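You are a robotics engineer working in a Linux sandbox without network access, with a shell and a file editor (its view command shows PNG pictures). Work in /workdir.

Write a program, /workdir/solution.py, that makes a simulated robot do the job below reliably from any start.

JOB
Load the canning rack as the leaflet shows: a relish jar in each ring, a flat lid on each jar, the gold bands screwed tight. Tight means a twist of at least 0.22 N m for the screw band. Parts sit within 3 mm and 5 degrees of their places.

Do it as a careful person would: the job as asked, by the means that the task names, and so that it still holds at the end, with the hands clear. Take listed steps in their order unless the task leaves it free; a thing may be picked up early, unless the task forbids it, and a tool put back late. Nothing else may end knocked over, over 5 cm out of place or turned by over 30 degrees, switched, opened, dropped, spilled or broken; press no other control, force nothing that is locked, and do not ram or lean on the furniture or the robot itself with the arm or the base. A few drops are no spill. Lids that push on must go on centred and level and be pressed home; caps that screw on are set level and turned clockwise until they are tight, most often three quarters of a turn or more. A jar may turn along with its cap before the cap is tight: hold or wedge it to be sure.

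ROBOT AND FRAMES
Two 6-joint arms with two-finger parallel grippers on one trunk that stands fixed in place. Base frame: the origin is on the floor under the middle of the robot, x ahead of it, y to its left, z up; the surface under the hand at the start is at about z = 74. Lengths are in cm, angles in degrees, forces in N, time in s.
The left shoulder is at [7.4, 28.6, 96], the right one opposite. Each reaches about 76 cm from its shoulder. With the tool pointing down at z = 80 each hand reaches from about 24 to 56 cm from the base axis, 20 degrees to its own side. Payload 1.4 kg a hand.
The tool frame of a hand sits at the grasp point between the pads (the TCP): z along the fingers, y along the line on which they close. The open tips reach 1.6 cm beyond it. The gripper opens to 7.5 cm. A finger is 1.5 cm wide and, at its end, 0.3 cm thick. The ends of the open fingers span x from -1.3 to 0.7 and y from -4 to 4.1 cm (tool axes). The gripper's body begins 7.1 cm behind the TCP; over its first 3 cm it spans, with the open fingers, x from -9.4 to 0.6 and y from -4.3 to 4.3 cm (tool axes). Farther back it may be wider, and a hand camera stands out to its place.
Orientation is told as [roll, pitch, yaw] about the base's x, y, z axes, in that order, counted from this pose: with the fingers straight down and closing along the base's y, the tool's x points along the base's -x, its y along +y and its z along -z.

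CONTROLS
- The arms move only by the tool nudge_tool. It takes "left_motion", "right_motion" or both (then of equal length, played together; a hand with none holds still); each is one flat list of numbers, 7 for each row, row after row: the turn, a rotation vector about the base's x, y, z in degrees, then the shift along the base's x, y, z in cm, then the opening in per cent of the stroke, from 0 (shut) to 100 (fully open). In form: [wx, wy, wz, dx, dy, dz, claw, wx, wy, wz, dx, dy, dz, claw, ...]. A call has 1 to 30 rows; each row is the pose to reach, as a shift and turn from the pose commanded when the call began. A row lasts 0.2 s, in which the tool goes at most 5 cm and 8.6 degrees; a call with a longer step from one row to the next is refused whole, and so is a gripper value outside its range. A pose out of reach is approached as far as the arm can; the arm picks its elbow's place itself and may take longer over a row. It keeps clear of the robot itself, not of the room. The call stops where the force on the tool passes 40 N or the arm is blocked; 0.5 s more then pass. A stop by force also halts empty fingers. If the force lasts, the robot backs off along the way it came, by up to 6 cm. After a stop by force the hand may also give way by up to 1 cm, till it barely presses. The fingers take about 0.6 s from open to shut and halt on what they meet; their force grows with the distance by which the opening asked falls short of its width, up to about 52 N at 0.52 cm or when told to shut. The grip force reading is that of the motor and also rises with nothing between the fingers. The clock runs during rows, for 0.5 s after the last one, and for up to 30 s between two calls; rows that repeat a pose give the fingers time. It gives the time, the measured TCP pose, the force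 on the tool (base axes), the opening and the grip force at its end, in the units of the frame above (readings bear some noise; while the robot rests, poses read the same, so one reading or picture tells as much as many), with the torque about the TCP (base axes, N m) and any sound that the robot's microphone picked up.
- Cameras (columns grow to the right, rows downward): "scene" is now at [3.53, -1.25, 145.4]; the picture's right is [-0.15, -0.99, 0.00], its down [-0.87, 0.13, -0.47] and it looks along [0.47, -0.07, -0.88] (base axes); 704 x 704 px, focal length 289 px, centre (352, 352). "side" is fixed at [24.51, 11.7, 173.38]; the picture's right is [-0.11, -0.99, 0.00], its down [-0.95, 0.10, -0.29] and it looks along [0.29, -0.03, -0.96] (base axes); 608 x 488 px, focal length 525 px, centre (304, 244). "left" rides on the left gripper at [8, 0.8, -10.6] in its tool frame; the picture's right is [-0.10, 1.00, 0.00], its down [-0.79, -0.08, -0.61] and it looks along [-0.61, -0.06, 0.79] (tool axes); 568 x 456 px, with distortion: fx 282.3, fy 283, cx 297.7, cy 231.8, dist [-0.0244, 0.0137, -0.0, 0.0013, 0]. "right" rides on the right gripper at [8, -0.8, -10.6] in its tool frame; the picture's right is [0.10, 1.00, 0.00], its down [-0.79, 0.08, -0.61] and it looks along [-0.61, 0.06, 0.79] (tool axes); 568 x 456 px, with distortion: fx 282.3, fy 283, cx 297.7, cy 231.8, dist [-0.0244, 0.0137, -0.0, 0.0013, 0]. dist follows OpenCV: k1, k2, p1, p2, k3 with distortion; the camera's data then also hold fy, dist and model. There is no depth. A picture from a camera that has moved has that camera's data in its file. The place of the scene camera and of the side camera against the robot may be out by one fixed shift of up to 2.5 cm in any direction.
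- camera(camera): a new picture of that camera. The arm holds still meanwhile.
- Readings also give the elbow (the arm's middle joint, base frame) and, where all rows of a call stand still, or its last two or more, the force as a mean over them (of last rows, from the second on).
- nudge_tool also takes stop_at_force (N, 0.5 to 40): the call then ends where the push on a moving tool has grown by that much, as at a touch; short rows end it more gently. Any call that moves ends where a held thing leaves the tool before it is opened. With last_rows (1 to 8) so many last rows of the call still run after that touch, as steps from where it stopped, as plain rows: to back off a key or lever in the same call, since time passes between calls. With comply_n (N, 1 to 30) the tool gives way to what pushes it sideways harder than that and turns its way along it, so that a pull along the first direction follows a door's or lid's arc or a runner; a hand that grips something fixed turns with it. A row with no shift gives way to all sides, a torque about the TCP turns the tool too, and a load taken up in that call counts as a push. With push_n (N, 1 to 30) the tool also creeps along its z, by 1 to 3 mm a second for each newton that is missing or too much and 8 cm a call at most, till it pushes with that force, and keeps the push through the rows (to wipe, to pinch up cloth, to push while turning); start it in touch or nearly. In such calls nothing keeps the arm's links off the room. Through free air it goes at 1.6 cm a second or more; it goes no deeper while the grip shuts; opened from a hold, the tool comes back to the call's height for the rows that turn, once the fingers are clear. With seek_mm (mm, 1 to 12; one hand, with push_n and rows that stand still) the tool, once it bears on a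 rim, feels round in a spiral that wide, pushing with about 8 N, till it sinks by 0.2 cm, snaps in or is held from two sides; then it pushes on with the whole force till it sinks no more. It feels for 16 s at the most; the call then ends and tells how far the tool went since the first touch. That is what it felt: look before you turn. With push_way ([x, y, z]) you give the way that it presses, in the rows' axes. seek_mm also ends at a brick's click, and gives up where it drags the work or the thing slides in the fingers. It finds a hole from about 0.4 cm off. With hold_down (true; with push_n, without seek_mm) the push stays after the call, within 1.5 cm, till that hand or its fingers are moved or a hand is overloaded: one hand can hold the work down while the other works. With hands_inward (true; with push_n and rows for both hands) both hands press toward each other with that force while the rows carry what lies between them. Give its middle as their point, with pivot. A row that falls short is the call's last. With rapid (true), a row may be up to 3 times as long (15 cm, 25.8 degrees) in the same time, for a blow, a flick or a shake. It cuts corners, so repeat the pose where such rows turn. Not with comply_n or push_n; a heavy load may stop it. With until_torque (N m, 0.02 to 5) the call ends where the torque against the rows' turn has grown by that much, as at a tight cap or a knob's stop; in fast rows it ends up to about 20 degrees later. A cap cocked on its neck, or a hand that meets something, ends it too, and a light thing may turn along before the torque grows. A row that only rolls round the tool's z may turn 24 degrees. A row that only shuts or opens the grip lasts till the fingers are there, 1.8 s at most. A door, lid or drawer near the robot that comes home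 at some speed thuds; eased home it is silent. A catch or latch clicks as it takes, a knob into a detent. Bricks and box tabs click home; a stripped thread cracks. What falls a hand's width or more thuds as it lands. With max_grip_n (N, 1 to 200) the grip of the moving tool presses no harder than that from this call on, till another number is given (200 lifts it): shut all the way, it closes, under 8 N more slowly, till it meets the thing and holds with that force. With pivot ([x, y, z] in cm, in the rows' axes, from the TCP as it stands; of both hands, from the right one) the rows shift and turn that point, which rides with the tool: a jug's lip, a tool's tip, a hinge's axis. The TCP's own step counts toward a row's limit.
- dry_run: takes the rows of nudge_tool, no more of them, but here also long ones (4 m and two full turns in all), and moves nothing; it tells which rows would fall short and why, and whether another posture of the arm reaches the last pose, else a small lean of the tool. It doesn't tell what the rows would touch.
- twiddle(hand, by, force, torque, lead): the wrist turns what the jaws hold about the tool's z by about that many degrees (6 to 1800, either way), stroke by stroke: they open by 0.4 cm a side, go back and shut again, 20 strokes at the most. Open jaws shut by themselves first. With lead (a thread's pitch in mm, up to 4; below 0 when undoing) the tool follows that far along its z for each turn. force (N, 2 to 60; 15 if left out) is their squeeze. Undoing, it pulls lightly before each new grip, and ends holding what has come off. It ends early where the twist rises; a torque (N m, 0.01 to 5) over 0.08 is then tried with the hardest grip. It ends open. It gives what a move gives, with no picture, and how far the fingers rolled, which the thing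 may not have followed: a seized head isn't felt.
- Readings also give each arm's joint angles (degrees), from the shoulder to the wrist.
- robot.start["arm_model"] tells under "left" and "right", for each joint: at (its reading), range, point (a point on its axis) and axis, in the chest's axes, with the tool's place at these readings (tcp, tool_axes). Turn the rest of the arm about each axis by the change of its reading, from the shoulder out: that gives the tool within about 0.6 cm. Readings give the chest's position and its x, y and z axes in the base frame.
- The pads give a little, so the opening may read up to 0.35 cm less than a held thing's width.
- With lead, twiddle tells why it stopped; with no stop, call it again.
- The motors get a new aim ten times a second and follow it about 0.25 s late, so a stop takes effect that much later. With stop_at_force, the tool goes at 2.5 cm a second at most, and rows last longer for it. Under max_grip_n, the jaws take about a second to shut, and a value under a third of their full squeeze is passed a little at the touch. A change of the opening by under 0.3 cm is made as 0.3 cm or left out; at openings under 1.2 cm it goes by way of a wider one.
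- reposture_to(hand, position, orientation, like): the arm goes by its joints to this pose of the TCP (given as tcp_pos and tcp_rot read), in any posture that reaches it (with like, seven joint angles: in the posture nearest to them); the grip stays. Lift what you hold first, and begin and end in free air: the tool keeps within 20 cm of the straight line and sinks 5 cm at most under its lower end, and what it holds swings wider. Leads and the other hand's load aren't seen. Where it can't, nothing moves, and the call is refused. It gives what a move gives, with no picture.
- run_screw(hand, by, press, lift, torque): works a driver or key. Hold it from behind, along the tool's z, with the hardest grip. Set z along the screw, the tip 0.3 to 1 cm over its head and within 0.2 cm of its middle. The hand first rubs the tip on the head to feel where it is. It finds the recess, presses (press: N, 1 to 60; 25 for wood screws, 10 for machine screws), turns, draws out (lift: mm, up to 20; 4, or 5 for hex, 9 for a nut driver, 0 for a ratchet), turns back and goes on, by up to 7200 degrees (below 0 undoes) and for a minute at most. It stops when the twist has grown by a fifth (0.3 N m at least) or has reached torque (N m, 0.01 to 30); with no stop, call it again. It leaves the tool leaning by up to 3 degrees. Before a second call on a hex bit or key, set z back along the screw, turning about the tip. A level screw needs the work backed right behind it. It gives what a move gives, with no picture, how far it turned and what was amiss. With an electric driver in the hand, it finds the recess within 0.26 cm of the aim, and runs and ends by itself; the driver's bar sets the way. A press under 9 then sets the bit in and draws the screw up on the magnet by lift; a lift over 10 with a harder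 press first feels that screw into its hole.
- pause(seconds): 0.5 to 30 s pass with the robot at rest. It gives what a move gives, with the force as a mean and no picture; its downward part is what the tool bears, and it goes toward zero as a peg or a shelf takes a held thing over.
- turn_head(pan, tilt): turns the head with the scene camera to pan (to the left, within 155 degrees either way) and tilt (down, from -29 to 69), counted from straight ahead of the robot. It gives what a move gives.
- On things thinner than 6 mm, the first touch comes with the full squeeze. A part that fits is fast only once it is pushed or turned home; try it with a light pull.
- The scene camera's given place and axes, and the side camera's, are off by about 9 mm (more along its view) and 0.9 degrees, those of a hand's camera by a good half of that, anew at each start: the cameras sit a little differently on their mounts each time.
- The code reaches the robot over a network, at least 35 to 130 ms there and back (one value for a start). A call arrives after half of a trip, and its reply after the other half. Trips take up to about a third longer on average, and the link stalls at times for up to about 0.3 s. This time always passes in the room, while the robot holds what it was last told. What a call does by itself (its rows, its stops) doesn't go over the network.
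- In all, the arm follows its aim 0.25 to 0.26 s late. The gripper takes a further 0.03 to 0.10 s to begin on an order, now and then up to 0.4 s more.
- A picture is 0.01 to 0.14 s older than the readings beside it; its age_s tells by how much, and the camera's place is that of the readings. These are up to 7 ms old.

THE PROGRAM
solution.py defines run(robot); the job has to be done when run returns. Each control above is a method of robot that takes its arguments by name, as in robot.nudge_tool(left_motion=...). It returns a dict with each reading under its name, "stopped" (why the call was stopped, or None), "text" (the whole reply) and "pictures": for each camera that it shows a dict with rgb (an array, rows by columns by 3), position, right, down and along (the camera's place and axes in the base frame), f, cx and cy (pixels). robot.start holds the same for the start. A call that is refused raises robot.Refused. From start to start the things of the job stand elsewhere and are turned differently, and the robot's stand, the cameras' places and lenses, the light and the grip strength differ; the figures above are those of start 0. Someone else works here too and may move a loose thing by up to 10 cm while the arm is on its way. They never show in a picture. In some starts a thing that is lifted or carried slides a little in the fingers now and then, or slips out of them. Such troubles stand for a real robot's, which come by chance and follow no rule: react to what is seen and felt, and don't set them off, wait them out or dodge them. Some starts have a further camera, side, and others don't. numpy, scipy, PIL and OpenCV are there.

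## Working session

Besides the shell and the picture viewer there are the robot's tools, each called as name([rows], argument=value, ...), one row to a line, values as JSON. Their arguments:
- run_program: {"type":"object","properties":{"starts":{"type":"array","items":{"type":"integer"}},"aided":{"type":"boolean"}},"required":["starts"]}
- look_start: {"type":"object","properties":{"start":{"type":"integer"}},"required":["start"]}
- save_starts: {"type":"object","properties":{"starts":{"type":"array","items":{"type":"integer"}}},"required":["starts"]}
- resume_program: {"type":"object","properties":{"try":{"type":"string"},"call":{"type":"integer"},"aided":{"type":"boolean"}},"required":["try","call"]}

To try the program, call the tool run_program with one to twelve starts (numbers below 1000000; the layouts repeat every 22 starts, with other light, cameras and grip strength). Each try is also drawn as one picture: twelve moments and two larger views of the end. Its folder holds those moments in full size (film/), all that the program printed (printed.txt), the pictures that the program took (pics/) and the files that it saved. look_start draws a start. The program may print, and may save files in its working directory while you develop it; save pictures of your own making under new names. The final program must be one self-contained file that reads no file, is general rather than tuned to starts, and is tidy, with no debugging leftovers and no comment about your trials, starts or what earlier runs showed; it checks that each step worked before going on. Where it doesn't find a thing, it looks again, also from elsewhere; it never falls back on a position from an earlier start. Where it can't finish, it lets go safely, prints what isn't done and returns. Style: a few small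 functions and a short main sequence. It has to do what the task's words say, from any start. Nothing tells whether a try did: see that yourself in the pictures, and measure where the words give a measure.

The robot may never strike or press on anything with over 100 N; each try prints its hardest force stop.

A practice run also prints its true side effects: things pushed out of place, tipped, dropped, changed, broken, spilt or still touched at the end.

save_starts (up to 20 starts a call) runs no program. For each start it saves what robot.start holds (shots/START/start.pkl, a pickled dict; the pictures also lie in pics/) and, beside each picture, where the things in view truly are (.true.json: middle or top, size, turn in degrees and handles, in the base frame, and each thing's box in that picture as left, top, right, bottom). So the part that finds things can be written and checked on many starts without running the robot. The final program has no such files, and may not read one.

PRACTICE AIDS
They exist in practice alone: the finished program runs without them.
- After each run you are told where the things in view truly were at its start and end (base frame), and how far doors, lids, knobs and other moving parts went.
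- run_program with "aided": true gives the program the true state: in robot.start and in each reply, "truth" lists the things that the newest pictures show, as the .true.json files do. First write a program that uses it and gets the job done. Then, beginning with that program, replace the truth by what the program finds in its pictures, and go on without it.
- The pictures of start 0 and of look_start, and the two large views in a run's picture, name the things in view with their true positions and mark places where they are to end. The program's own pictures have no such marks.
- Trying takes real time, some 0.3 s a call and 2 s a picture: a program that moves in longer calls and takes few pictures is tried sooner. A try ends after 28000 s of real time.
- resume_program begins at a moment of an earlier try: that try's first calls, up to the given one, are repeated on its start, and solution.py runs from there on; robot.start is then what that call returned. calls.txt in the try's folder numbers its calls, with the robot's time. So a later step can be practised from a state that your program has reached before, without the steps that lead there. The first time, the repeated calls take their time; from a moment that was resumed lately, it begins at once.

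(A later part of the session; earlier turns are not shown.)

```bash
cd /workdir; wc -l src/*.py dev/dbg.py; cat src/a_core.py src/b_vision.py
```

```text
  150 src/a_core.py
  148 src/b_vision.py
  103 src/c_rack.py
  174 src/d_arm.py
  112 src/e_bench.py
  181 src/f_plan.py
  415 src/g_skills.py
  107 dev/dbg.py
 1390 total
import collections
import copy
import functools
import itertools

import cv2
import numpy as np
from scipy.ndimage import distance_transform_edt, map_coordinates
from scipy.optimize import least_squares
from scipy.spatial import cKDTree
from scipy.spatial.transform import Rotation, Slerp

TABLE = 74.0
PLATE, PEG = TABLE + 0.8, TABLE + 2.2
DOT_PITCH = 1.4
JAR_WEIGHT = 2.5
RING = np.array([4.78, 4.78, 0])
KINDS = ("jar", "lid", "band")
SIZE = {"rack": (11, 0), "jar": (2.95, 7.8), "lid": (2.55, 0.3), "band": (2.9, 1.4)}
CELLS = np.moveaxis(np.mgrid[0:110, -75:90, TABLE:TABLE + 1][..., 0], 0, -1)
LEDGE = np.array([16.7, 85.4])
STIFFNESS = np.array([80, 80, 80, 10, 10, 10])
LIMITS = np.array([165, 78, 76, 110])
UP = np.array([0.0, 0.0, 1.0])
DOWN = np.diag([-1.0, 1.0, -1.0])
SIDE = {"left": 1, "right": -1}
MOUNT = {"left": ([8.0, 0.79, -10.68], [-28.46, -31.38, 91.76]),
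         "right": ([8.0, -0.79, -10.68], [-30.58, -27.72, 81.09])}
APEX = np.array([0.55, 3.9, 1.55])
ERROR_SCALE = np.array([1.5, 2.5, 2.5, 2.5, 2.5, 2.5, 3, 3, 3, 0.8, 0.8, 0.6, 0.6, 0.6, 0.6, 0.6, 0.6])


def rot(vector):
    return Rotation.from_rotvec(vector, degrees=True).as_matrix()


def rotvec(matrix):
    return Rotation.from_matrix(matrix).as_rotvec(degrees=True)


def spin(angle):
    return rot(np.multiply.outer(angle, UP))


def aim(heading, pitch):
    """Tool axes with the jaws closing level and the fingers leaning by pitch toward heading."""
    return spin(heading) @ rot([0, -pitch, 0]) @ DOWN


def heading_of(axes):
    return np.degrees(np.arctan2(-axes[0, 1], axes[1, 1]))


def wrap(angle, period=360):
    return (angle + period / 2) % period - period / 2


def span(a, b):
    """Level distance."""
    return np.linalg.norm((a - b)[..., :2], axis=-1)


def forward(side, joints, error=np.zeros(17)):
    """Tool poses for rows of joint angles; error holds joint offsets, sag, base lean and base shift."""
    a = np.atleast_2d(joints)
    lean = np.radians(np.cumsum(a[:, 1:4], axis=1) - [0, 13.76, 0])
    levers = np.cumsum((np.sin(lean) * [0.46, 0.44, 0.42])[:, ::-1], axis=1)[:, ::-1]
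    a = a + error[:6] + np.pad((levers - [0.7, 0.5, 0.1]) * error[6:9], ((0, 0), (1, 2)))
    axes = rot([error[9], error[10], 0])
    point = np.array([6, 30 * side, 96]) + error[11:14]
    x, y, z = np.eye(3)
    links = ((z, 0, [2, 0, 0]), (y, 0, [0, 0, 26.4]), (y, 90, [24.5, 0, 6]), (y, 90, [0, 0, -7.4]),
             (x, 0, [0, 0, 0]), (z, 0, [-4.4, 0, -16.63]))
    for angle, (axis, zero, link) in zip(a.T, links):
        axes = axes @ rot(np.outer(angle - zero, axis))
        point = point + axes @ link
    return point, axes @ DOWN


def inverse(side, point, axes):
    """Joint angles for tool poses, and how far (cm) the arm is from being fully stretched."""
    wrist = point + axes @ [-4.4, 0, -16.63] - [6, 30 * side, 96]
    swing = np.degrees(np.arctan2(wrist[..., 1], wrist[..., 0]))
    lean, tip, roll = Rotation.from_matrix(spin(-swing) @ axes @ DOWN).as_euler("YXZ").T
    x = np.hypot(wrist[..., 0], wrist[..., 1]) - 2 + 7.4 * np.sin(lean)
    z = wrist[..., 2] + 7.4 * np.cos(lean)
    bend = np.arccos(np.clip((x * x + z * z - 26.4 ** 2 - 25.224 ** 2) / (2 * 26.4 * 25.224), -1, 1))
    shoulder = np.degrees(np.arctan2(x, z) - np.arctan2(25.224 * np.sin(bend), 26.4 + 25.224 * np.cos(bend)))
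    elbow = np.degrees(bend) + 13.76
    joints = [swing, shoulder, elbow, np.degrees(lean) + 180 - shoulder - elbow, np.degrees(tip), np.degrees(roll)]
    return np.stack(joints, axis=-1), 51.624 - np.hypot(x, z)


class View:
    """A picture and the pose of its camera."""

    def __init__(self, picture):
        self.rgb = picture["rgb"].astype(np.float32)
        self.point = np.array(picture["position"], float)
        self.axes = Rotation.from_matrix(np.array([picture[k] for k in ("right", "down", "along")]).T).as_matrix()
        self.lens = np.array([[picture["f"], 0, picture["cx"]], [0, picture.get("fy", picture["f"]), picture["cy"]],
                              [0, 0, 1.0]])
        self.dist = np.array(picture.get("dist", np.zeros(5)), float)

    def logs(self):
        return np.log(cv2.GaussianBlur(self.rgb, (0, 0), 0.7) + 8).transpose(2, 0, 1)

    def marks(self):
        return colour_marks(self.logs)

    def edges(self):
        return edge_marks(self.logs)

    def project(self, points):
        local = (points - self.point) @ self.axes
        xy = local[..., :2] / np.maximum(local[..., 2:], np.linalg.norm(local, axis=-1, keepdims=True) / 8)
        r2 = np.minimum((xy ** 2).sum(-1, keepdims=True), 4)
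        k1, k2, _, p2, _ = self.dist
        xy = xy * (1 + k1 * r2 + k2 * r2 ** 2 + 2 * p2 * xy[..., :1]) + r2 * [p2, 0]
        return xy * np.diag(self.lens)[:2] + self.lens[:2, 2]

    def shows(self, points):
        pixels = self.project(points)
        return ((pixels > 0) & (pixels < self.rgb.shape[1::-1])).all(-1)

    def rays(self, pixels):
        xy = cv2.undistortPoints(np.reshape(pixels, (-1, 1, 2)).astype(float), self.lens, self.dist)[:, 0]
        return np.c_[xy, np.ones(len(xy))] @ self.axes.T

    def on_level(self, pixels, z):
        rays = self.rays(pixels)
        return self.point + rays * (z - self.point[2]) / np.minimum(rays[:, 2:], -1e-3)

    def sample(self, image, points):
        return lookup(image, self.project(points))


def lookup(image, pixels):
    """Image values at rows of pixels; NaN outside the picture."""
    uv = np.clip(pixels, -9, 9999).astype(np.float32).reshape(-1, pixels.shape[-2], 2)
    values = cv2.remap(image, uv[..., 0], uv[..., 1], cv2.INTER_LINEAR, borderValue=(np.nan,) * 4)
    return values.reshape(pixels.shape[:-1] + image.shape[2:])


def circle(count):
    angle = np.linspace(0, 2 * np.pi, count, endpoint=False)
    return np.c_[np.cos(angle), np.sin(angle), np.zeros(count)]


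# ---------------------------------------------------------------- finding the parts

# Stretches of each outline: where, radius, height, and whether the kind's colour lies inside (1) or outside (-1).
OUTLINES = {
    "jar": [("far", 2.16, 6.6, 1), ("sides", 2.61, (1.5, 5), 1), ("near", 2.6, 0.75, 0.4), ("far", 2.48, 7.8, 0),
            ("near", 2.16, 6.62, 0), ("near", 2.25, 7.77, 0), ("sides", 2.95, (0.5, 5.5), 0), ("near", 2.92, 0.2, 0)],
    "lid": [("far", 2.55, 0.3, 1), ("near", 2.55, 0.2, 1), ("far", 2.08, 0.33, 0), ("far", 1.94, 0.14, 0)],
    "band": [("far", 2.8, 1.38, 1), ("near", 2.9, 0, 1), ("near", 2.08, 1.38, -1), ("far", 2.05, 1.38, 0),
             ("near", 2.85, 1.35, 0)],
    "rack": [("far", 10.95, 0, 1), ("near", 10.95, 0, 1)]}
COLOUR = {"jar": 0, "band": 1, "lid": 2, "rack": 2}
LEAST = {"jar": 0.38, "band": 0.33, "lid": 0.55, "rack": 0.42}
SHARP = {"jar": 0.25, "band": 0.35, "lid": 0.35}


def colour_marks(logs):
    """Per pixel, how much it looks like relish, like gold and like bare metal or paper."""
    red, green, blue = logs
    bright = np.percentile(red, 90)
    lit = (red > bright - 0.7) & (red < 5.54)
    tint = green - 0.61 * red - 0.39 * blue
    tint -= np.median(tint[lit])
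    warmth = red - blue - min(np.percentile((red - blue)[lit], 3), 0.25)
    gold = np.clip(tint / 0.22, 0, 1) * np.clip((red - green - 0.12) / 0.12, 0, 1)
    relish = np.clip(abs(tint) / 0.15, 0, 1) * np.clip(1 - 2 * gold * (warmth > 1), 0, 1)
    shine = cv2.morphologyEx(blue, cv2.MORPH_CLOSE, np.ones((5, 5))) - bright
    pale = np.clip((0.36 - warmth) / 0.2, 0, 1) * np.clip((shine + 0.9) / 0.35, 0, 1)
    return np.dstack([relish, gold, pale]).astype(np.float32)


def edge_marks(logs):
    """Per pixel, how much an edge stands out from its surroundings, with twice the angle of its normal."""
    tones = np.dstack([logs[1], 1.5 * (logs[0] - logs[2])])
    slopes = (cv2.Sobel(tones, -1, 1, 0) + 1j * cv2.Sobel(tones, -1, 0, 1)) / 8
    size = np.linalg.norm(slopes, axis=2) + 1e-6
    edges = (slopes ** 2).sum(2) / size / (0.4 * size + cv2.GaussianBlur(size, (0, 0), 2.5) + 0.012)
    return np.dstack([edges.real, edges.imag]).astype(np.float32)


def astride(view, stretch, centres, reach):
    """Pixels just inside and just outside one stretch of an outline, stood at each centre."""
    part, radius, height, _ = stretch
    step, toward = np.linspace(-1, 1, 20), view.point - centres
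    tangent = np.arccos(np.minimum(radius / span(view.point, centres), 0.9))[:, None]
    angle = {"near": 1.4 * step, "far": np.pi + 1.55 * step, "sides": tangent * np.sign(step)}[part]
    angle = np.arctan2(toward[:, 1:2], toward[:, :1]) + angle
    outward = np.stack([np.cos(angle), np.sin(angle), 0 * angle], axis=-1)
    points = centres[:, None] + outward * radius + UP * np.interp(abs(step), [0, 1], np.broadcast_to(height, 2))[:, None]
    normal = np.cross(UP if part == "sides" else np.cross(UP, outward), points - view.point)
    normal *= np.sign((normal * outward).sum(-1, keepdims=True)) / np.linalg.norm(normal, axis=-1, keepdims=True)
    return view.project(points - reach * normal), view.project(points + reach * normal)


def presence(view, kind, centres):
    """How fully the colour of a kind fills its outline and stops there."""
    colour, total = np.ascontiguousarray(view.marks[..., COLOUR[kind]]), 0
    for stretch in OUTLINES[kind]:
        if stretch[3]:
            inner, outer = astride(view, stretch, centres, np.sign(stretch[3]) * (0.9 if kind == "rack" else 0.45))
            fill = lookup(colour, inner) - (1.7 if COLOUR[kind] == 2 else 1) * lookup(colour, outer)
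            total += abs(stretch[3]) * np.nan_to_num(fill).mean(1)
    return total / sum(abs(stretch[3]) for stretch in OUTLINES[kind])


def match(view, kind, centres, blur=0):
    """How well the edges of the picture run along the outline of a kind."""
    edges, total = cv2.GaussianBlur(view.edges, (0, 0), blur) if blur else view.edges, 0
    for stretch in OUTLINES[kind]:
        inner, outer = astride(view, stretch, centres, 0.01)
        normal = (outer - inner) @ [1, 1j]
        total += np.nan_to_num((lookup(edges, inner / 2 + outer / 2) @ [1, -1j] * (normal / abs(normal)) ** 2).real).mean(1)
    return total / len(OUTLINES[kind])


def grid(centre, radius, step, axes=np.eye(3)):
    offsets = np.mgrid[-radius:radius + 1e-6:step, -radius:radius + 1e-6:step, 0:1].reshape(3, -1).T
    return centre + offsets[np.linalg.norm(offsets, axis=1) < radius + 1e-6] @ axes


def likeness(view, kind, centres):
    """A forgiving score for a kind standing at each centre."""
    return match(view, kind, centres, 1.3) + 0.5 * presence(view, kind, centres)


def polish(view, kind, best, guess, spread):
    """Climbs from best to where the outline matches most sharply, without straying far from guess."""
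    ray = (best - view.point) / np.linalg.norm(best - view.point)
    across = np.cross(ray, UP) / np.linalg.norm(ray[:2])
    steps = np.mgrid[-2:3, -2:3, -2:3].reshape(3, -1).T @ [3 * ray, across, np.cross(ray, across)]
    for step, blur in ((0.08, 1), (0.05, 0.7), (0.03, 0), (0.02, 0)):
        centres = best + steps * step
        scores = match(view, kind, centres, blur) - 0.01 * (((centres - guess) / spread) ** 2).sum(1)
        weights = np.exp((scores - scores.max()) / 0.005)
        best = weights @ centres / weights.sum()
    return best, scores.max()


def fit(view, kind, guess, radius, doubt=0.3):
    """The foot of a part within radius of guess, whose height is in doubt by so much, and how clearly it shows."""
    centres, found = grid(guess, radius, 0.15), []
    scores = likeness(view, kind, centres)
    for _ in range(4):
        best = centres[np.argmax(scores)]
        scores[span(centres, best) < 0.35] = -1
        found.append(polish(view, kind, best, guess, [radius, radius, doubt]))
    return max(found, key=lambda pair: pair[1])


def blank(view, foot, radius, height):
    """Takes the pixels of an upright cylinder out of the view's marks."""
    outline = view.project(foot + np.vstack([circle(16) * radius + UP * z for z in (0, height)]))
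    for marks in (view.marks, view.edges):
        cv2.fillConvexPoly(marks, cv2.convexHull(outline.astype(np.int32)), (0, 0, 0))


def spot(view, kind, centres, count):
    """Up to count places where a kind shows, clearest first; each is blanked once it is found."""
    found, centres, judge = [], centres[view.shows(centres)], likeness if kind == "lid" else presence
    while len(found) < count and len(centres):
        scores = np.concatenate([judge(view, kind, some) for some in np.array_split(centres, len(centres) // 4000 + 1)])
        if scores.max() < LEAST[kind]:
            break
        best = centres[np.argmax(scores)]
        found.append(best if kind == "rack" else fit(view, kind, best, 0.8, 0.03)[0])
        blank(view, best, SIZE[kind][0], min(SIZE[kind][1], 6))
        centres = centres[(scores > LEAST[kind] / 2) & (span(centres, best) > 4.5)]
    return found


def read_table(view, centre):
    """Cells of the table that show wood, paper, and paper that stands up; the rack at centre tells what white is."""
    red, _, blue = np.log(cv2.GaussianBlur(view.rgb, (0, 0), 1) + 8).transpose(2, 0, 1)
    warmth = view.sample(red - blue, CELLS) - np.percentile(view.sample(red - blue, grid(centre, 9, 0.5)), 30)
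    away = span(CELLS, centre)
    brown = warmth > 0.78 * np.nanpercentile(warmth[abs(away - 15) < 2], 70)
    white = (warmth < 0.23) & (view.sample(red, CELLS) > np.percentile(red, 90) - 0.8) & (away > 13)
    wood, paper, standing = np.zeros((3, *away.shape), np.uint8)
    for mask in (brown, white):
        solid = cv2.morphologyEx(mask.astype(np.uint8), cv2.MORPH_OPEN, np.ones((3, 3)))
        for contour in cv2.findContours(solid, cv2.RETR_EXTERNAL, cv2.CHAIN_APPROX_NONE)[0]:
            if cv2.contourArea(contour) > 300:
                upright = mask is white and CELLS[contour[:, 0, 1], 0, 0].max() > 85
                cv2.fillPoly(standing if upright else paper if mask is white else wood, [contour], 1)
                if upright:
                    cv2.fillConvexPoly(standing, cv2.convexHull(contour), 1)
    return wood > 0, paper + standing > 0, standing > 0
```

```bash
cd /workdir; cat src/c_rack.py src/d_arm.py src/e_bench.py
```

```text
# ---------------------------------------------------------------- the rack and the fingers as landmarks

def largest_blob(mask):
    _, labels, stats, _ = cv2.connectedComponentsWithStats(mask.astype(np.uint8))
    return np.nonzero(labels == 1 + np.argmax(stats[1:, 4]))


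def finger_apexes(red):
    """Pixels of the two open fingertips, dark against a bright background."""
    red = cv2.GaussianBlur(red, (0, 0), 0.7)
    apexes = []
    for left, lean in ((170, 0.35), (320, -0.45)):
        area = red[150:300, left:left + 120]
        level = 0.65 * np.percentile(area[-30:], 20) + 0.35 * np.median(area[:50])
        v, u = largest_blob(cv2.morphologyEx((area < level).astype(np.uint8), cv2.MORPH_OPEN, np.ones((3, 3))))
        top = np.argmin(v - lean * u)
        u, v = u[top] + left, v[top] + 150
        zoom = cv2.resize(red[v - 8:v + 9, u - 8:u + 9], None, fx=8, fy=8, interpolation=cv2.INTER_CUBIC)
        b, a = largest_blob(zoom < np.percentile(zoom, [8, 60]).mean())
        end = b - lean * a < (b - lean * a).min() + 16
        apexes.append([u - 8.5 + (a[end].mean() + 0.5) / 8, v - 8.5 + (b[end].mean() + 0.5) / 8])
    return np.array(apexes)


def dark_dots(view):
    grey = cv2.GaussianBlur(view.rgb.mean(2), (0, 0), 0.6)
    paper = cv2.morphologyEx(grey, cv2.MORPH_CLOSE, cv2.getStructuringElement(cv2.MORPH_ELLIPSE, (17, 17)))
    _, _, stats, centres = cv2.connectedComponentsWithStats((grey < 0.55 * paper).astype(np.uint8))
    width, height, area = stats[:, 2:].T
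    round_ = (area > 0.45 * width * height) & (np.maximum(width, height) < 2.8 * np.minimum(width, height))
    return centres[(area >= 4) & (area < 260) & round_]


def index_dots(flat):
    """Whole lattice indices of the plate's dots, grown outward from a regular patch."""
    gaps, near = cKDTree(flat).query(flat, 5)
    pitch = np.median(gaps[:, 1:3])
    steps = (flat[near[:, 1:]] - flat[:, None]) @ [1, 1j]
    regular = abs(abs(steps) / pitch - 1) < 0.15
    turn = np.angle((steps[regular] ** 4).sum()) / 4
    seeds = flat[regular.all(1)]
    if not len(seeds) or not 0.7 < pitch / DOT_PITCH < 1.4:
        return None
    seed = seeds[np.argmin(np.linalg.norm(seeds - seeds.mean(0), axis=1))]
    index = (flat - seed) @ spin(np.degrees(turn))[:2, :2] / pitch
    for radius, slack in ((2.3, 0.25), (3.5, 0.25), (5, 0.2), (7, 0.2), (10, 0.15), (20, 0.13), (20, 0.13)):
        whole = np.round(index)
        keep = (np.linalg.norm(index - whole, axis=1) < slack) & (np.linalg.norm(whole, axis=1) < radius)
        warp = cv2.findHomography(flat[keep], whole[keep])[0] if keep.sum() > 5 else None
        if warp is None:
            return None
        index = cv2.perspectiveTransform(flat[None], warp)[0]
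    return whole, keep, seed, np.degrees(turn)


def fit_camera(view, points, pixels):
    point, axes = view.point, view.axes

    def misses(change):
        view.point, view.axes = point + change[:3], rot(change[3:]) @ axes
        return (view.project(points) - pixels).ravel()

    return np.median(abs(misses(least_squares(misses, np.zeros(6), loss="soft_l1", f_scale=0.5).x)))


def sight_rack(view, centre, yaw):
    """The camera's pose in the frame of the rack, from the dots and the rim of its plate, or None."""
    pixels = dark_dots(view)
    flat = view.on_level(pixels, PLATE)[:, :2]
    near = np.linalg.norm(flat - centre[:2], axis=1) < 16
    lattice = index_dots(flat[near]) if near.sum() > 25 else None
    if lattice is None or lattice[1].sum() < 25:
        return None
    whole, keep, seed, turn = lattice
    frame = spin(yaw + wrap(turn - yaw, 90))
    dots = np.c_[whole[keep] * DOT_PITCH, np.zeros(keep.sum())] @ spin(turn).T @ frame
    local = copy.copy(view)
    local.point, local.axes = (view.point - [*seed, PLATE]) @ frame, frame.T @ view.axes
    fit_camera(local, dots, pixels[near][keep])
    red, blue = view.rgb[..., 0], view.rgb[..., 2]
    warmth = np.where(red > 60, (red - blue) / (red + blue + 20), np.nan)
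    middles = (np.mgrid[-7:8, -7:8, 0:1].reshape(3, -1).T + np.round(dots.mean(0) / DOT_PITCH)) * DOT_PITCH
    inner, outer = (local.sample(warmth, middles[:, None] + circle(90) * radius) for radius in (10.5, 11.3))
    stray = (np.linalg.norm(dots - middles[:, None], axis=2) > 11).sum(1)
    foreseen = span(middles, local.point + local.axes @ view.axes.T @ (centre - view.point)) < 0.7
    middle = middles[np.argmax(np.nansum(np.clip(outer - inner, -0.2, 0.2), axis=1) - 0.2 * stray + 1.5 * foreseen)]
    local.point = local.point - middle
    inside = np.linalg.norm(dots - middle, axis=1) < 10
    if inside.sum() < 20 or fit_camera(local, (dots - middle)[inside], pixels[near][keep][inside]) > 0.6:
        return None
    return local.point, local.axes


def handle_marks(view, centre, yaw):
    """How clearly a picture shows the bars of the handles toward yaw and opposite it, grey against the wood."""
    warmth = np.log(view.rgb[..., 0] + 8) - np.log(view.rgb[..., 2] + 8)
    bars = centre + np.array([[(x, y, 4.3) for y in np.linspace(-2, 2, 12)] for x in (11.25, -11.25)]) @ spin(yaw).T
    across = np.cross(spin(yaw)[:, 1], bars - view.point)
    across /= np.linalg.norm(across, axis=-1, keepdims=True)
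    bar, *sides = (view.sample(warmth, bars + across * shift) for shift in (0, 0.45, -0.45))
    return np.nansum(np.clip(np.minimum(*sides) - bar, 0, 1))


# ---------------------------------------------------------------- the arms

class Trouble(Exception):
    """A step did not go as planned."""


def chain(corners, gap):
    """Points at most gap apart along a polyline."""
    corners = np.array(corners, float)
    return np.vstack([np.linspace(a, b, int(np.linalg.norm(b - a) / gap) + 1, endpoint=False)
                      for a, b in zip(corners, corners[1:])] + [corners[-1:]])


@functools.lru_cache
def hand_balls(claw):
    """Balls (x, y, z, radius) in the tool's frame that outline the hand."""
    x, z = chain([(0.7, -6.6), (0.65, 1.5), (-0.4, 1.5), (-1.5, 0), (-3, -2), (-4.3, -3.3), (-8.6, -5), (-8.6, -6.6)], 1).T
    inner = np.full_like(x, claw * 0.0375)
    fingers = [np.c_[x, side * y, z, 0 * x] for side in (1, -1) for y in (inner, inner + np.interp(z, [-6, 1.5], [2, 0.3]))]
    body = chain([(x, y, -7.8, 0.7) for x, y in ((-0.1, 3.6), (-8.7, 3.6), (-8.7, -3.6), (-0.1, -3.6), (-0.1, 3.6))], 1.5)
    wrist = chain([(-4.4, 0, -10.5, 3), (-4.4, 0, -16.6, 4), (-4.4, 0, -24, 4)], 3)
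    return np.vstack([*fingers, body, wrist, chain([(-1.5, 0, -12.2, 0.9), (7, 0, -11.8, 0.9)], 1.5), [(8.8, 0, -11.7, 1.9)]])


class Arm:
    """One arm, addressed in true poses: its readings are corrected by a model fitted to its camera's views."""

    def __init__(self, robot, name):
        self.robot, self.name, self.side = robot, name, SIDE[name]
        self.shoulder = np.array([6.0, 30 * self.side, 96])
        self.error, self.mount = np.zeros(17), np.array(MOUNT[name][0])
        self.claw, self.load, self.sightings = 100, None, []
        self.take(robot.start)
        self.sent, self.goal, self.trim = self.read, self.pose, np.zeros(6)

    def take(self, reply):
        axes = Rotation.from_euler("xyz", reply[self.name + "_tcp_rot"], degrees=True).as_matrix() @ DOWN
        self.read = np.array(reply[self.name + "_tcp_pos"]), axes
        self.width = reply[self.name + "_grip_width"]
        self.twist = reply[self.name + "_moment"][2]
        self.reply = reply

    @property
    def pose(self):
        return self.to_true(*self.read)

    def bearing(self, point):
        return np.degrees(np.arctan2(point[..., 1] - self.shoulder[1], point[..., 0] - self.shoulder[0]))

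    def to_true(self, point, axes):
        joints, _ = inverse(self.side, point, axes)
        (plain,), (plain_axes,) = forward(self.side, joints)
        (true,), (true_axes,) = forward(self.side, joints, self.error)
        return true + point - plain, true_axes @ plain_axes.T @ axes

    def to_read(self, point, axes):
        read, read_axes = point, axes
        for _ in range(4):
            true, true_axes = self.to_true(read, read_axes)
            read, read_axes = read + point - true, axes @ true_axes.T @ read_axes
        return read, read_axes

    def pressing(self, point, axes, force):
        """The pose to command so that the soft joints hold the tool at this pose and press it down with force."""
        joints, _ = inverse(self.side, point, axes)
        points, turned = forward(self.side, joints + np.vstack([np.zeros(6), np.eye(6) * 0.01]))
        torques = force * (points[0, 2] - points[1:, 2]) / 100 / np.radians(0.01)
        (bent,), (bent_axes,) = forward(self.side, joints + np.degrees(torques / STIFFNESS))
        return point + bent - points[0], bent_axes @ turned[0].T @ axes

    def look(self):
        view = View(self.robot.camera(camera=self.name)["pictures"][self.name])
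        axes = view.axes @ rot(MOUNT[self.name][1]).T
        view.read = view.point - axes @ MOUNT[self.name][0], axes
        return self.locate(view)

    def locate(self, view):
        view.tool = point, axes = self.to_true(*view.read)
        view.point = point + axes @ self.mount
        view.axes = axes @ rot(self.error[14:]) @ rot(MOUNT[self.name][1])
        return view

    def find_mount(self, views):
        """Places the camera on the hand from where the open fingertips appear."""
        view = self.locate(views[0])
        rays = view.rays(finger_apexes(np.max([v.rgb[..., 0] for v in views], axis=0))) @ view.tool[1]
        rays /= np.linalg.norm(rays[:, ::2], axis=1, keepdims=True)
        self.mount = APEX * [1, 0, 1] - rays.mean(0) * 2 * APEX[1] / (rays[1, 1] - rays[0, 1])

    def send(self, poses, **options):
        """Plays read poses as rows."""
        for first in range(0, len(poses), 30):
            point, axes = self.sent
            rows = [[*rotvec(a @ axes.T), *(p - point), self.claw] for p, a in poses[first:first + 30]]
            self.take(self.robot.nudge_tool(**{self.name + "_motion": np.ravel(rows).tolist()}, **options))
            self.sent = poses[first + len(rows) - 1]
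            short = "out of reach" in self.reply["text"] and np.linalg.norm(self.read[0] - self.sent[0]) > 2.5
            if self.reply["stopped"] or short:
                self.sent, self.goal, self.trim = self.read, self.pose, np.zeros(6)
                raise Trouble(f"the {self.name} arm stopped: {self.reply['stopped'] or 'out of reach'}")

    def follow(self, path, speed=10, rest=1, press=0):
        """An eased move through true poses at about speed cm/s."""
        self.goal = path[-1]
        press -= JAR_WEIGHT if self.load and self.load[0] == "jar" else 0
        path = [self.to_read(*pose) for pose in path]
        path = [self.sent] + [self.pressing(p + self.trim[:3], rot(self.trim[3:]) @ a, press) for p, a in path]
        points, turns = np.array([p for p, _ in path]), Rotation.from_matrix([a for _, a in path])
        times = np.maximum(np.linalg.norm(np.diff(points, axis=0), axis=1) / speed, (turns[1:] * turns[:-1].inv()).magnitude() / 0.68)
        times = np.r_[0, np.cumsum(times + 1e-4)]
        steps = np.minimum(np.arange(1, 400) / 3, 1)
        count = np.searchsorted([np.minimum(steps[:n], steps[:n][::-1]).sum() for n in range(400)], times[-1] / 0.2)
        shares = np.cumsum(np.minimum(steps[:count], steps[:count][::-1]))
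        moments = np.r_[shares / shares[-1], [1] * rest] * times[-1]
        rows = np.array([np.interp(moments, times, column) for column in points.T]).T
        turns = Slerp(times, turns)(moments).as_matrix()
        outward = (rows - self.shoulder) / np.linalg.norm(rows - self.shoulder, axis=1, keepdims=True)
        self.send(list(zip(rows + outward * np.minimum(inverse(self.side, rows, turns)[1] - 0.25, 0)[:, None], turns)))

    def move(self, point, axes=None, **options):
        self.follow([(point, self.goal[1] if axes is None else axes)], **options)

    def rise(self, height, **options):
        self.move(self.goal[0] + UP * height, **options)

    def jaws(self, claw, force=200):
        self.claw = claw
        self.send([self.sent] * (2 if claw else 5), max_grip_n=force)

    def settle(self, within=0.06):
        """Takes out what friction and load leave between the goal and the readings."""
        target, target_axes = self.to_read(*self.goal)
        for _ in range(4):
            miss = np.r_[target - self.read[0], rotvec(target_axes @ self.read[1].T)]
            if np.linalg.norm(miss[:3]) < within and np.linalg.norm(miss[3:]) < 10 * within:
                break
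            if np.linalg.norm(self.trim[:3] + miss[:3]) > 3:
                raise Trouble(f"something holds the {self.name} hand back")
            self.trim += 0.8 * miss
            self.send([(self.sent[0] + 0.8 * miss[:3], rot(0.8 * miss[3:]) @ self.sent[1])] * 2)

    def reaches(self, points, axes):
        """How many cm the arm has to spare at these poses, also from the robot's ledge; below zero where it falls short."""
        joints, _ = inverse(self.side, points, axes)
        plain, plain_axes = forward(self.side, joints)
        true, true_axes = forward(self.side, joints, self.error)
        points, axes, balls = points + plain - true, plain_axes @ true_axes.transpose(0, 2, 1) @ axes, hand_balls(90)
        joints, slack = inverse(self.side, points, axes)
        ledge = ((points[:, None] + balls[:, :3] @ axes.transpose(0, 2, 1))[..., ::2] - LEDGE).max(2) - balls[:, 3]
        return np.min([slack - 0.3, (LIMITS - abs(joints[:, 2:])).min(1) / 4, 1.5 * ledge.min(1)], axis=0)


def calibrate(arms, centre):
    """Fits the errors of the arms to their sightings of the rack; returns its centre, its turn and each misfit."""
    def misfits(values):
        rows = []
        for arm, error in zip(arms, values[3:].reshape(-1, 17) * ERROR_SCALE):
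            reads, read_axes, places, frames = map(np.array, zip(*arm.sightings))
            points, axes = forward(arm.side, inverse(arm.side, reads, read_axes)[0], error)
            racks = axes @ rot(error[14:]) @ rot(MOUNT[arm.name][1]) @ frames.transpose(0, 2, 1)
            middles = points + axes @ arm.mount - np.einsum("nij,nj->ni", racks, places)
            turns = rotvec(spin(-values[2]) @ racks)
            rows.append(np.c_[(middles - [*values[:2], PLATE]) / 0.08, turns / 0.2])
        return np.vstack(rows)

    _, axes, _, frame = arms[0].sightings[0]
    start = np.r_[centre[:2], heading_of(axes @ rot(MOUNT[arms[0].name][1]) @ frame.T), np.zeros(17 * len(arms))]
    values = least_squares(lambda v: np.r_[misfits(v).ravel(), v[3:]], start, loss="soft_l1", f_scale=2).x
    for arm, error in zip(arms, values[3:].reshape(-1, 17) * ERROR_SCALE):
        arm.error = error
        arm.goal = arm.to_true(*arm.sent)
    return np.array([*values[:2], PLATE]), values[2], np.linalg.norm(misfits(values), axis=1)


# ---------------------------------------------------------------- what stands where

def depth_in_hull(points):
    """For each cell of the table, how far it lies inside the hull of the points; below zero outside."""
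    hull = np.zeros(CELLS.shape[:2], np.uint8)
    cv2.fillConvexPoly(hull, cv2.convexHull(np.round(points - CELLS[0, 0])[:, 1::-1].astype(np.int32)), 1)
    return distance_transform_edt(hull) - distance_transform_edt(hull == 0)


class Bench:
    """The rack, how far each ring has got (0 empty to 4 tight), the loose parts and the room for the hands."""

    def __init__(self, view, centre, yaw=0.0):
        self.centre, self.yaw, self.home = centre, yaw, None
        self.held = [0, 0, 0, 0]
        self.loose = {kind: [] for kind in KINDS}
        self.pegs, self.ghosts, self.seen = [], [], list(centre + circle(12) * 9)
        self.wood, self.paper, self.standing = read_table(view, centre)
        self.map_room()

    def ring(self, index):
        return self.centre + spin(self.yaw + 90 * index) @ RING

    def handle(self, end):
        return self.centre + spin(self.yaw + end) @ [10.9, 0, 0]

    def moved(self, centre, yaw):
        other = copy.copy(self)
        other.centre, other.yaw = centre, yaw
        return other

    def about(self):
        return sum(self.loose.values(), self.pegs)

    def wanted(self, kind):
        return sum(stage <= KINDS.index(kind) for stage in self.held)

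    def sight(self, view):
        """Takes the rack's pose from a hand's picture, if that shows enough of the plate."""
        seen = sight_rack(view, self.centre, self.yaw)
        if seen:
            frame = view.axes @ seen[1].T
            self.centre, self.yaw = view.point - frame @ seen[0], heading_of(frame)
        return seen

    def map_room(self):
        """For each cell, how much free table lies round it, and how much room a hand has above it."""
        self.seen += self.about()
        wood, robot = list(CELLS[self.wood]), [(x, y, 0) for x in (0, 32) for y in (42, -42)]
        self.table = np.minimum(depth_in_hull(self.seen + wood), distance_transform_edt(~self.paper) - 20 * self.paper)
        self.room = np.minimum(np.maximum(depth_in_hull(wood + robot) - 1.2, 5.3 + depth_in_hull(self.seen + robot)),
                               distance_transform_edt(~self.standing))

    def posts(self, skip=None):
        """Upright cylinders (x, y, radius, top) around all that stands about, but for the part at skip."""
        parts = [(*foot[:2], SIZE[kind][0], foot[2] + SIZE[kind][1]) for kind in KINDS for foot in self.loose[kind]]
        parts += [(*self.ring(i)[:2], 2.95, PLATE + 7.7 + 0.15 * stage) for i, stage in enumerate(self.held) if stage]
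        parts = [part for part in parts if skip is None or np.hypot(*(skip[:2] - part[:2])) > 2]
        handles = [self.handle(end) + spin(self.yaw) @ (0, y, 0) for end in (0, 180) for y in (-1.8, -0.6, 0.6, 1.8)]
        return np.array(parts + [(*self.centre[:2], 11, PLATE + 0.2)]
                        + [(*self.ring(i)[:2], 3.5, PLATE + 2.9) for i in range(4)]
                        + [(*point[:2], 0.7, PLATE + 4.5) for point in handles]
                        + [(*peg[:2], *size) for peg in self.pegs + self.loose["lid"] if peg[2] > PEG - 1
                           for size in ((5, TABLE + 1.3), (1.5, PEG))])

    def gaps(self, points, axes, balls, skip=None):
        """For each pose and ball: its distance beside and above each post, and its distance to the room's bounds."""
        centres = points[:, None] + balls[:, :3] @ np.swapaxes(axes, -1, -2)
        x, y, radius, top = self.posts(skip).T
        beside = np.hypot(centres[..., :1] - x, centres[..., 1:2] - y) - radius
        room = map_coordinates(self.room, np.moveaxis(centres - CELLS[0, 0], -1, 0)[:2], order=1)
        return beside, centres[..., 2:] - top, np.minimum(room, np.where(balls[:, 3], centres[..., 2] - TABLE, 9))

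    def clearance(self, points, axes, claw, skip=None):
        """How far the hand stays from everything at each pose."""
        balls = hand_balls(claw)
        beside, above, room = self.gaps(points, axes, balls, skip)
        gap = np.where((beside > 0) & (above > 0), np.hypot(beside, above), np.maximum(beside, above)).min(-1)
        return (np.minimum(gap, room) - balls[:, 3]).min(1)

    def nearest_free(self, arm, point, axes):
        """The place nearest to point, on its level, that the hand can take with these axes."""
        points = grid(point, 36, 1.5)
        points = points[arm.reaches(points, np.broadcast_to(axes, (len(points), 3, 3))) > 1.5]
        for place in points[np.argsort(np.linalg.norm(points - point, axis=1))]:
            if self.clearance(place[None], axes, 100)[0] > 1.2:
                return place
        raise Trouble("no room for the hand")


def travel(arm, bench, point, axes, **options):
    """Takes the hand to a pose: up, across no higher than needed to clear everything, and down."""
    start, start_axes = arm.goal
    headings = [arm.bearing(p) + wrap(heading_of(a @ DOWN) - arm.bearing(p)) for p, a in (arm.goal, (point, axes))]
    shares = np.linspace(0, 1, int(max(np.linalg.norm(point - start) / 1.5, abs(headings[1] - headings[0]) / 8)) + 2)
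    leans = Rotation.from_matrix([spin(-headings[0]) @ start_axes, spin(-headings[1]) @ axes])
    turns = spin(np.interp(shares, [0, 1], headings)) @ Slerp([0, 1], leans)(shares).as_matrix()
    points = start + np.outer(shares, point - start)
    balls = hand_balls(arm.claw or 80)
    if arm.load:
        kind, foot, plan = arm.load
        balls = np.vstack([balls, np.c_[foot + circle(12) * SIZE[kind][0] @ aim(0, plan.pitch), np.zeros(12)]])
    beside, above, _ = bench.gaps(points, turns, balls)
    ledge = (points[:, None] + balls[:, :3] @ turns.transpose(0, 2, 1))[..., ::2] - LEDGE
    beside, above = np.dstack([beside, ledge[..., 0]]), np.dstack([above, ledge[..., 1]])
    lifts = np.where(beside < balls[:, 3:] + 1.5, balls[:, 3:] + 2.2 - above, 0).max((1, 2))
    apart = np.maximum(abs(np.subtract.outer(*[np.arange(len(shares))] * 2)) - 1, 0)
    points[:, 2] = np.maximum(points[:, 2], np.where(lifts > 0, points[:, 2] + lifts - 1.5 * apart, 0).max(1))
    arm.trim = np.zeros(6)
    arm.follow([*zip(points, turns), (point, axes)], **{"speed": 10 if arm.load else 18, **options})
```

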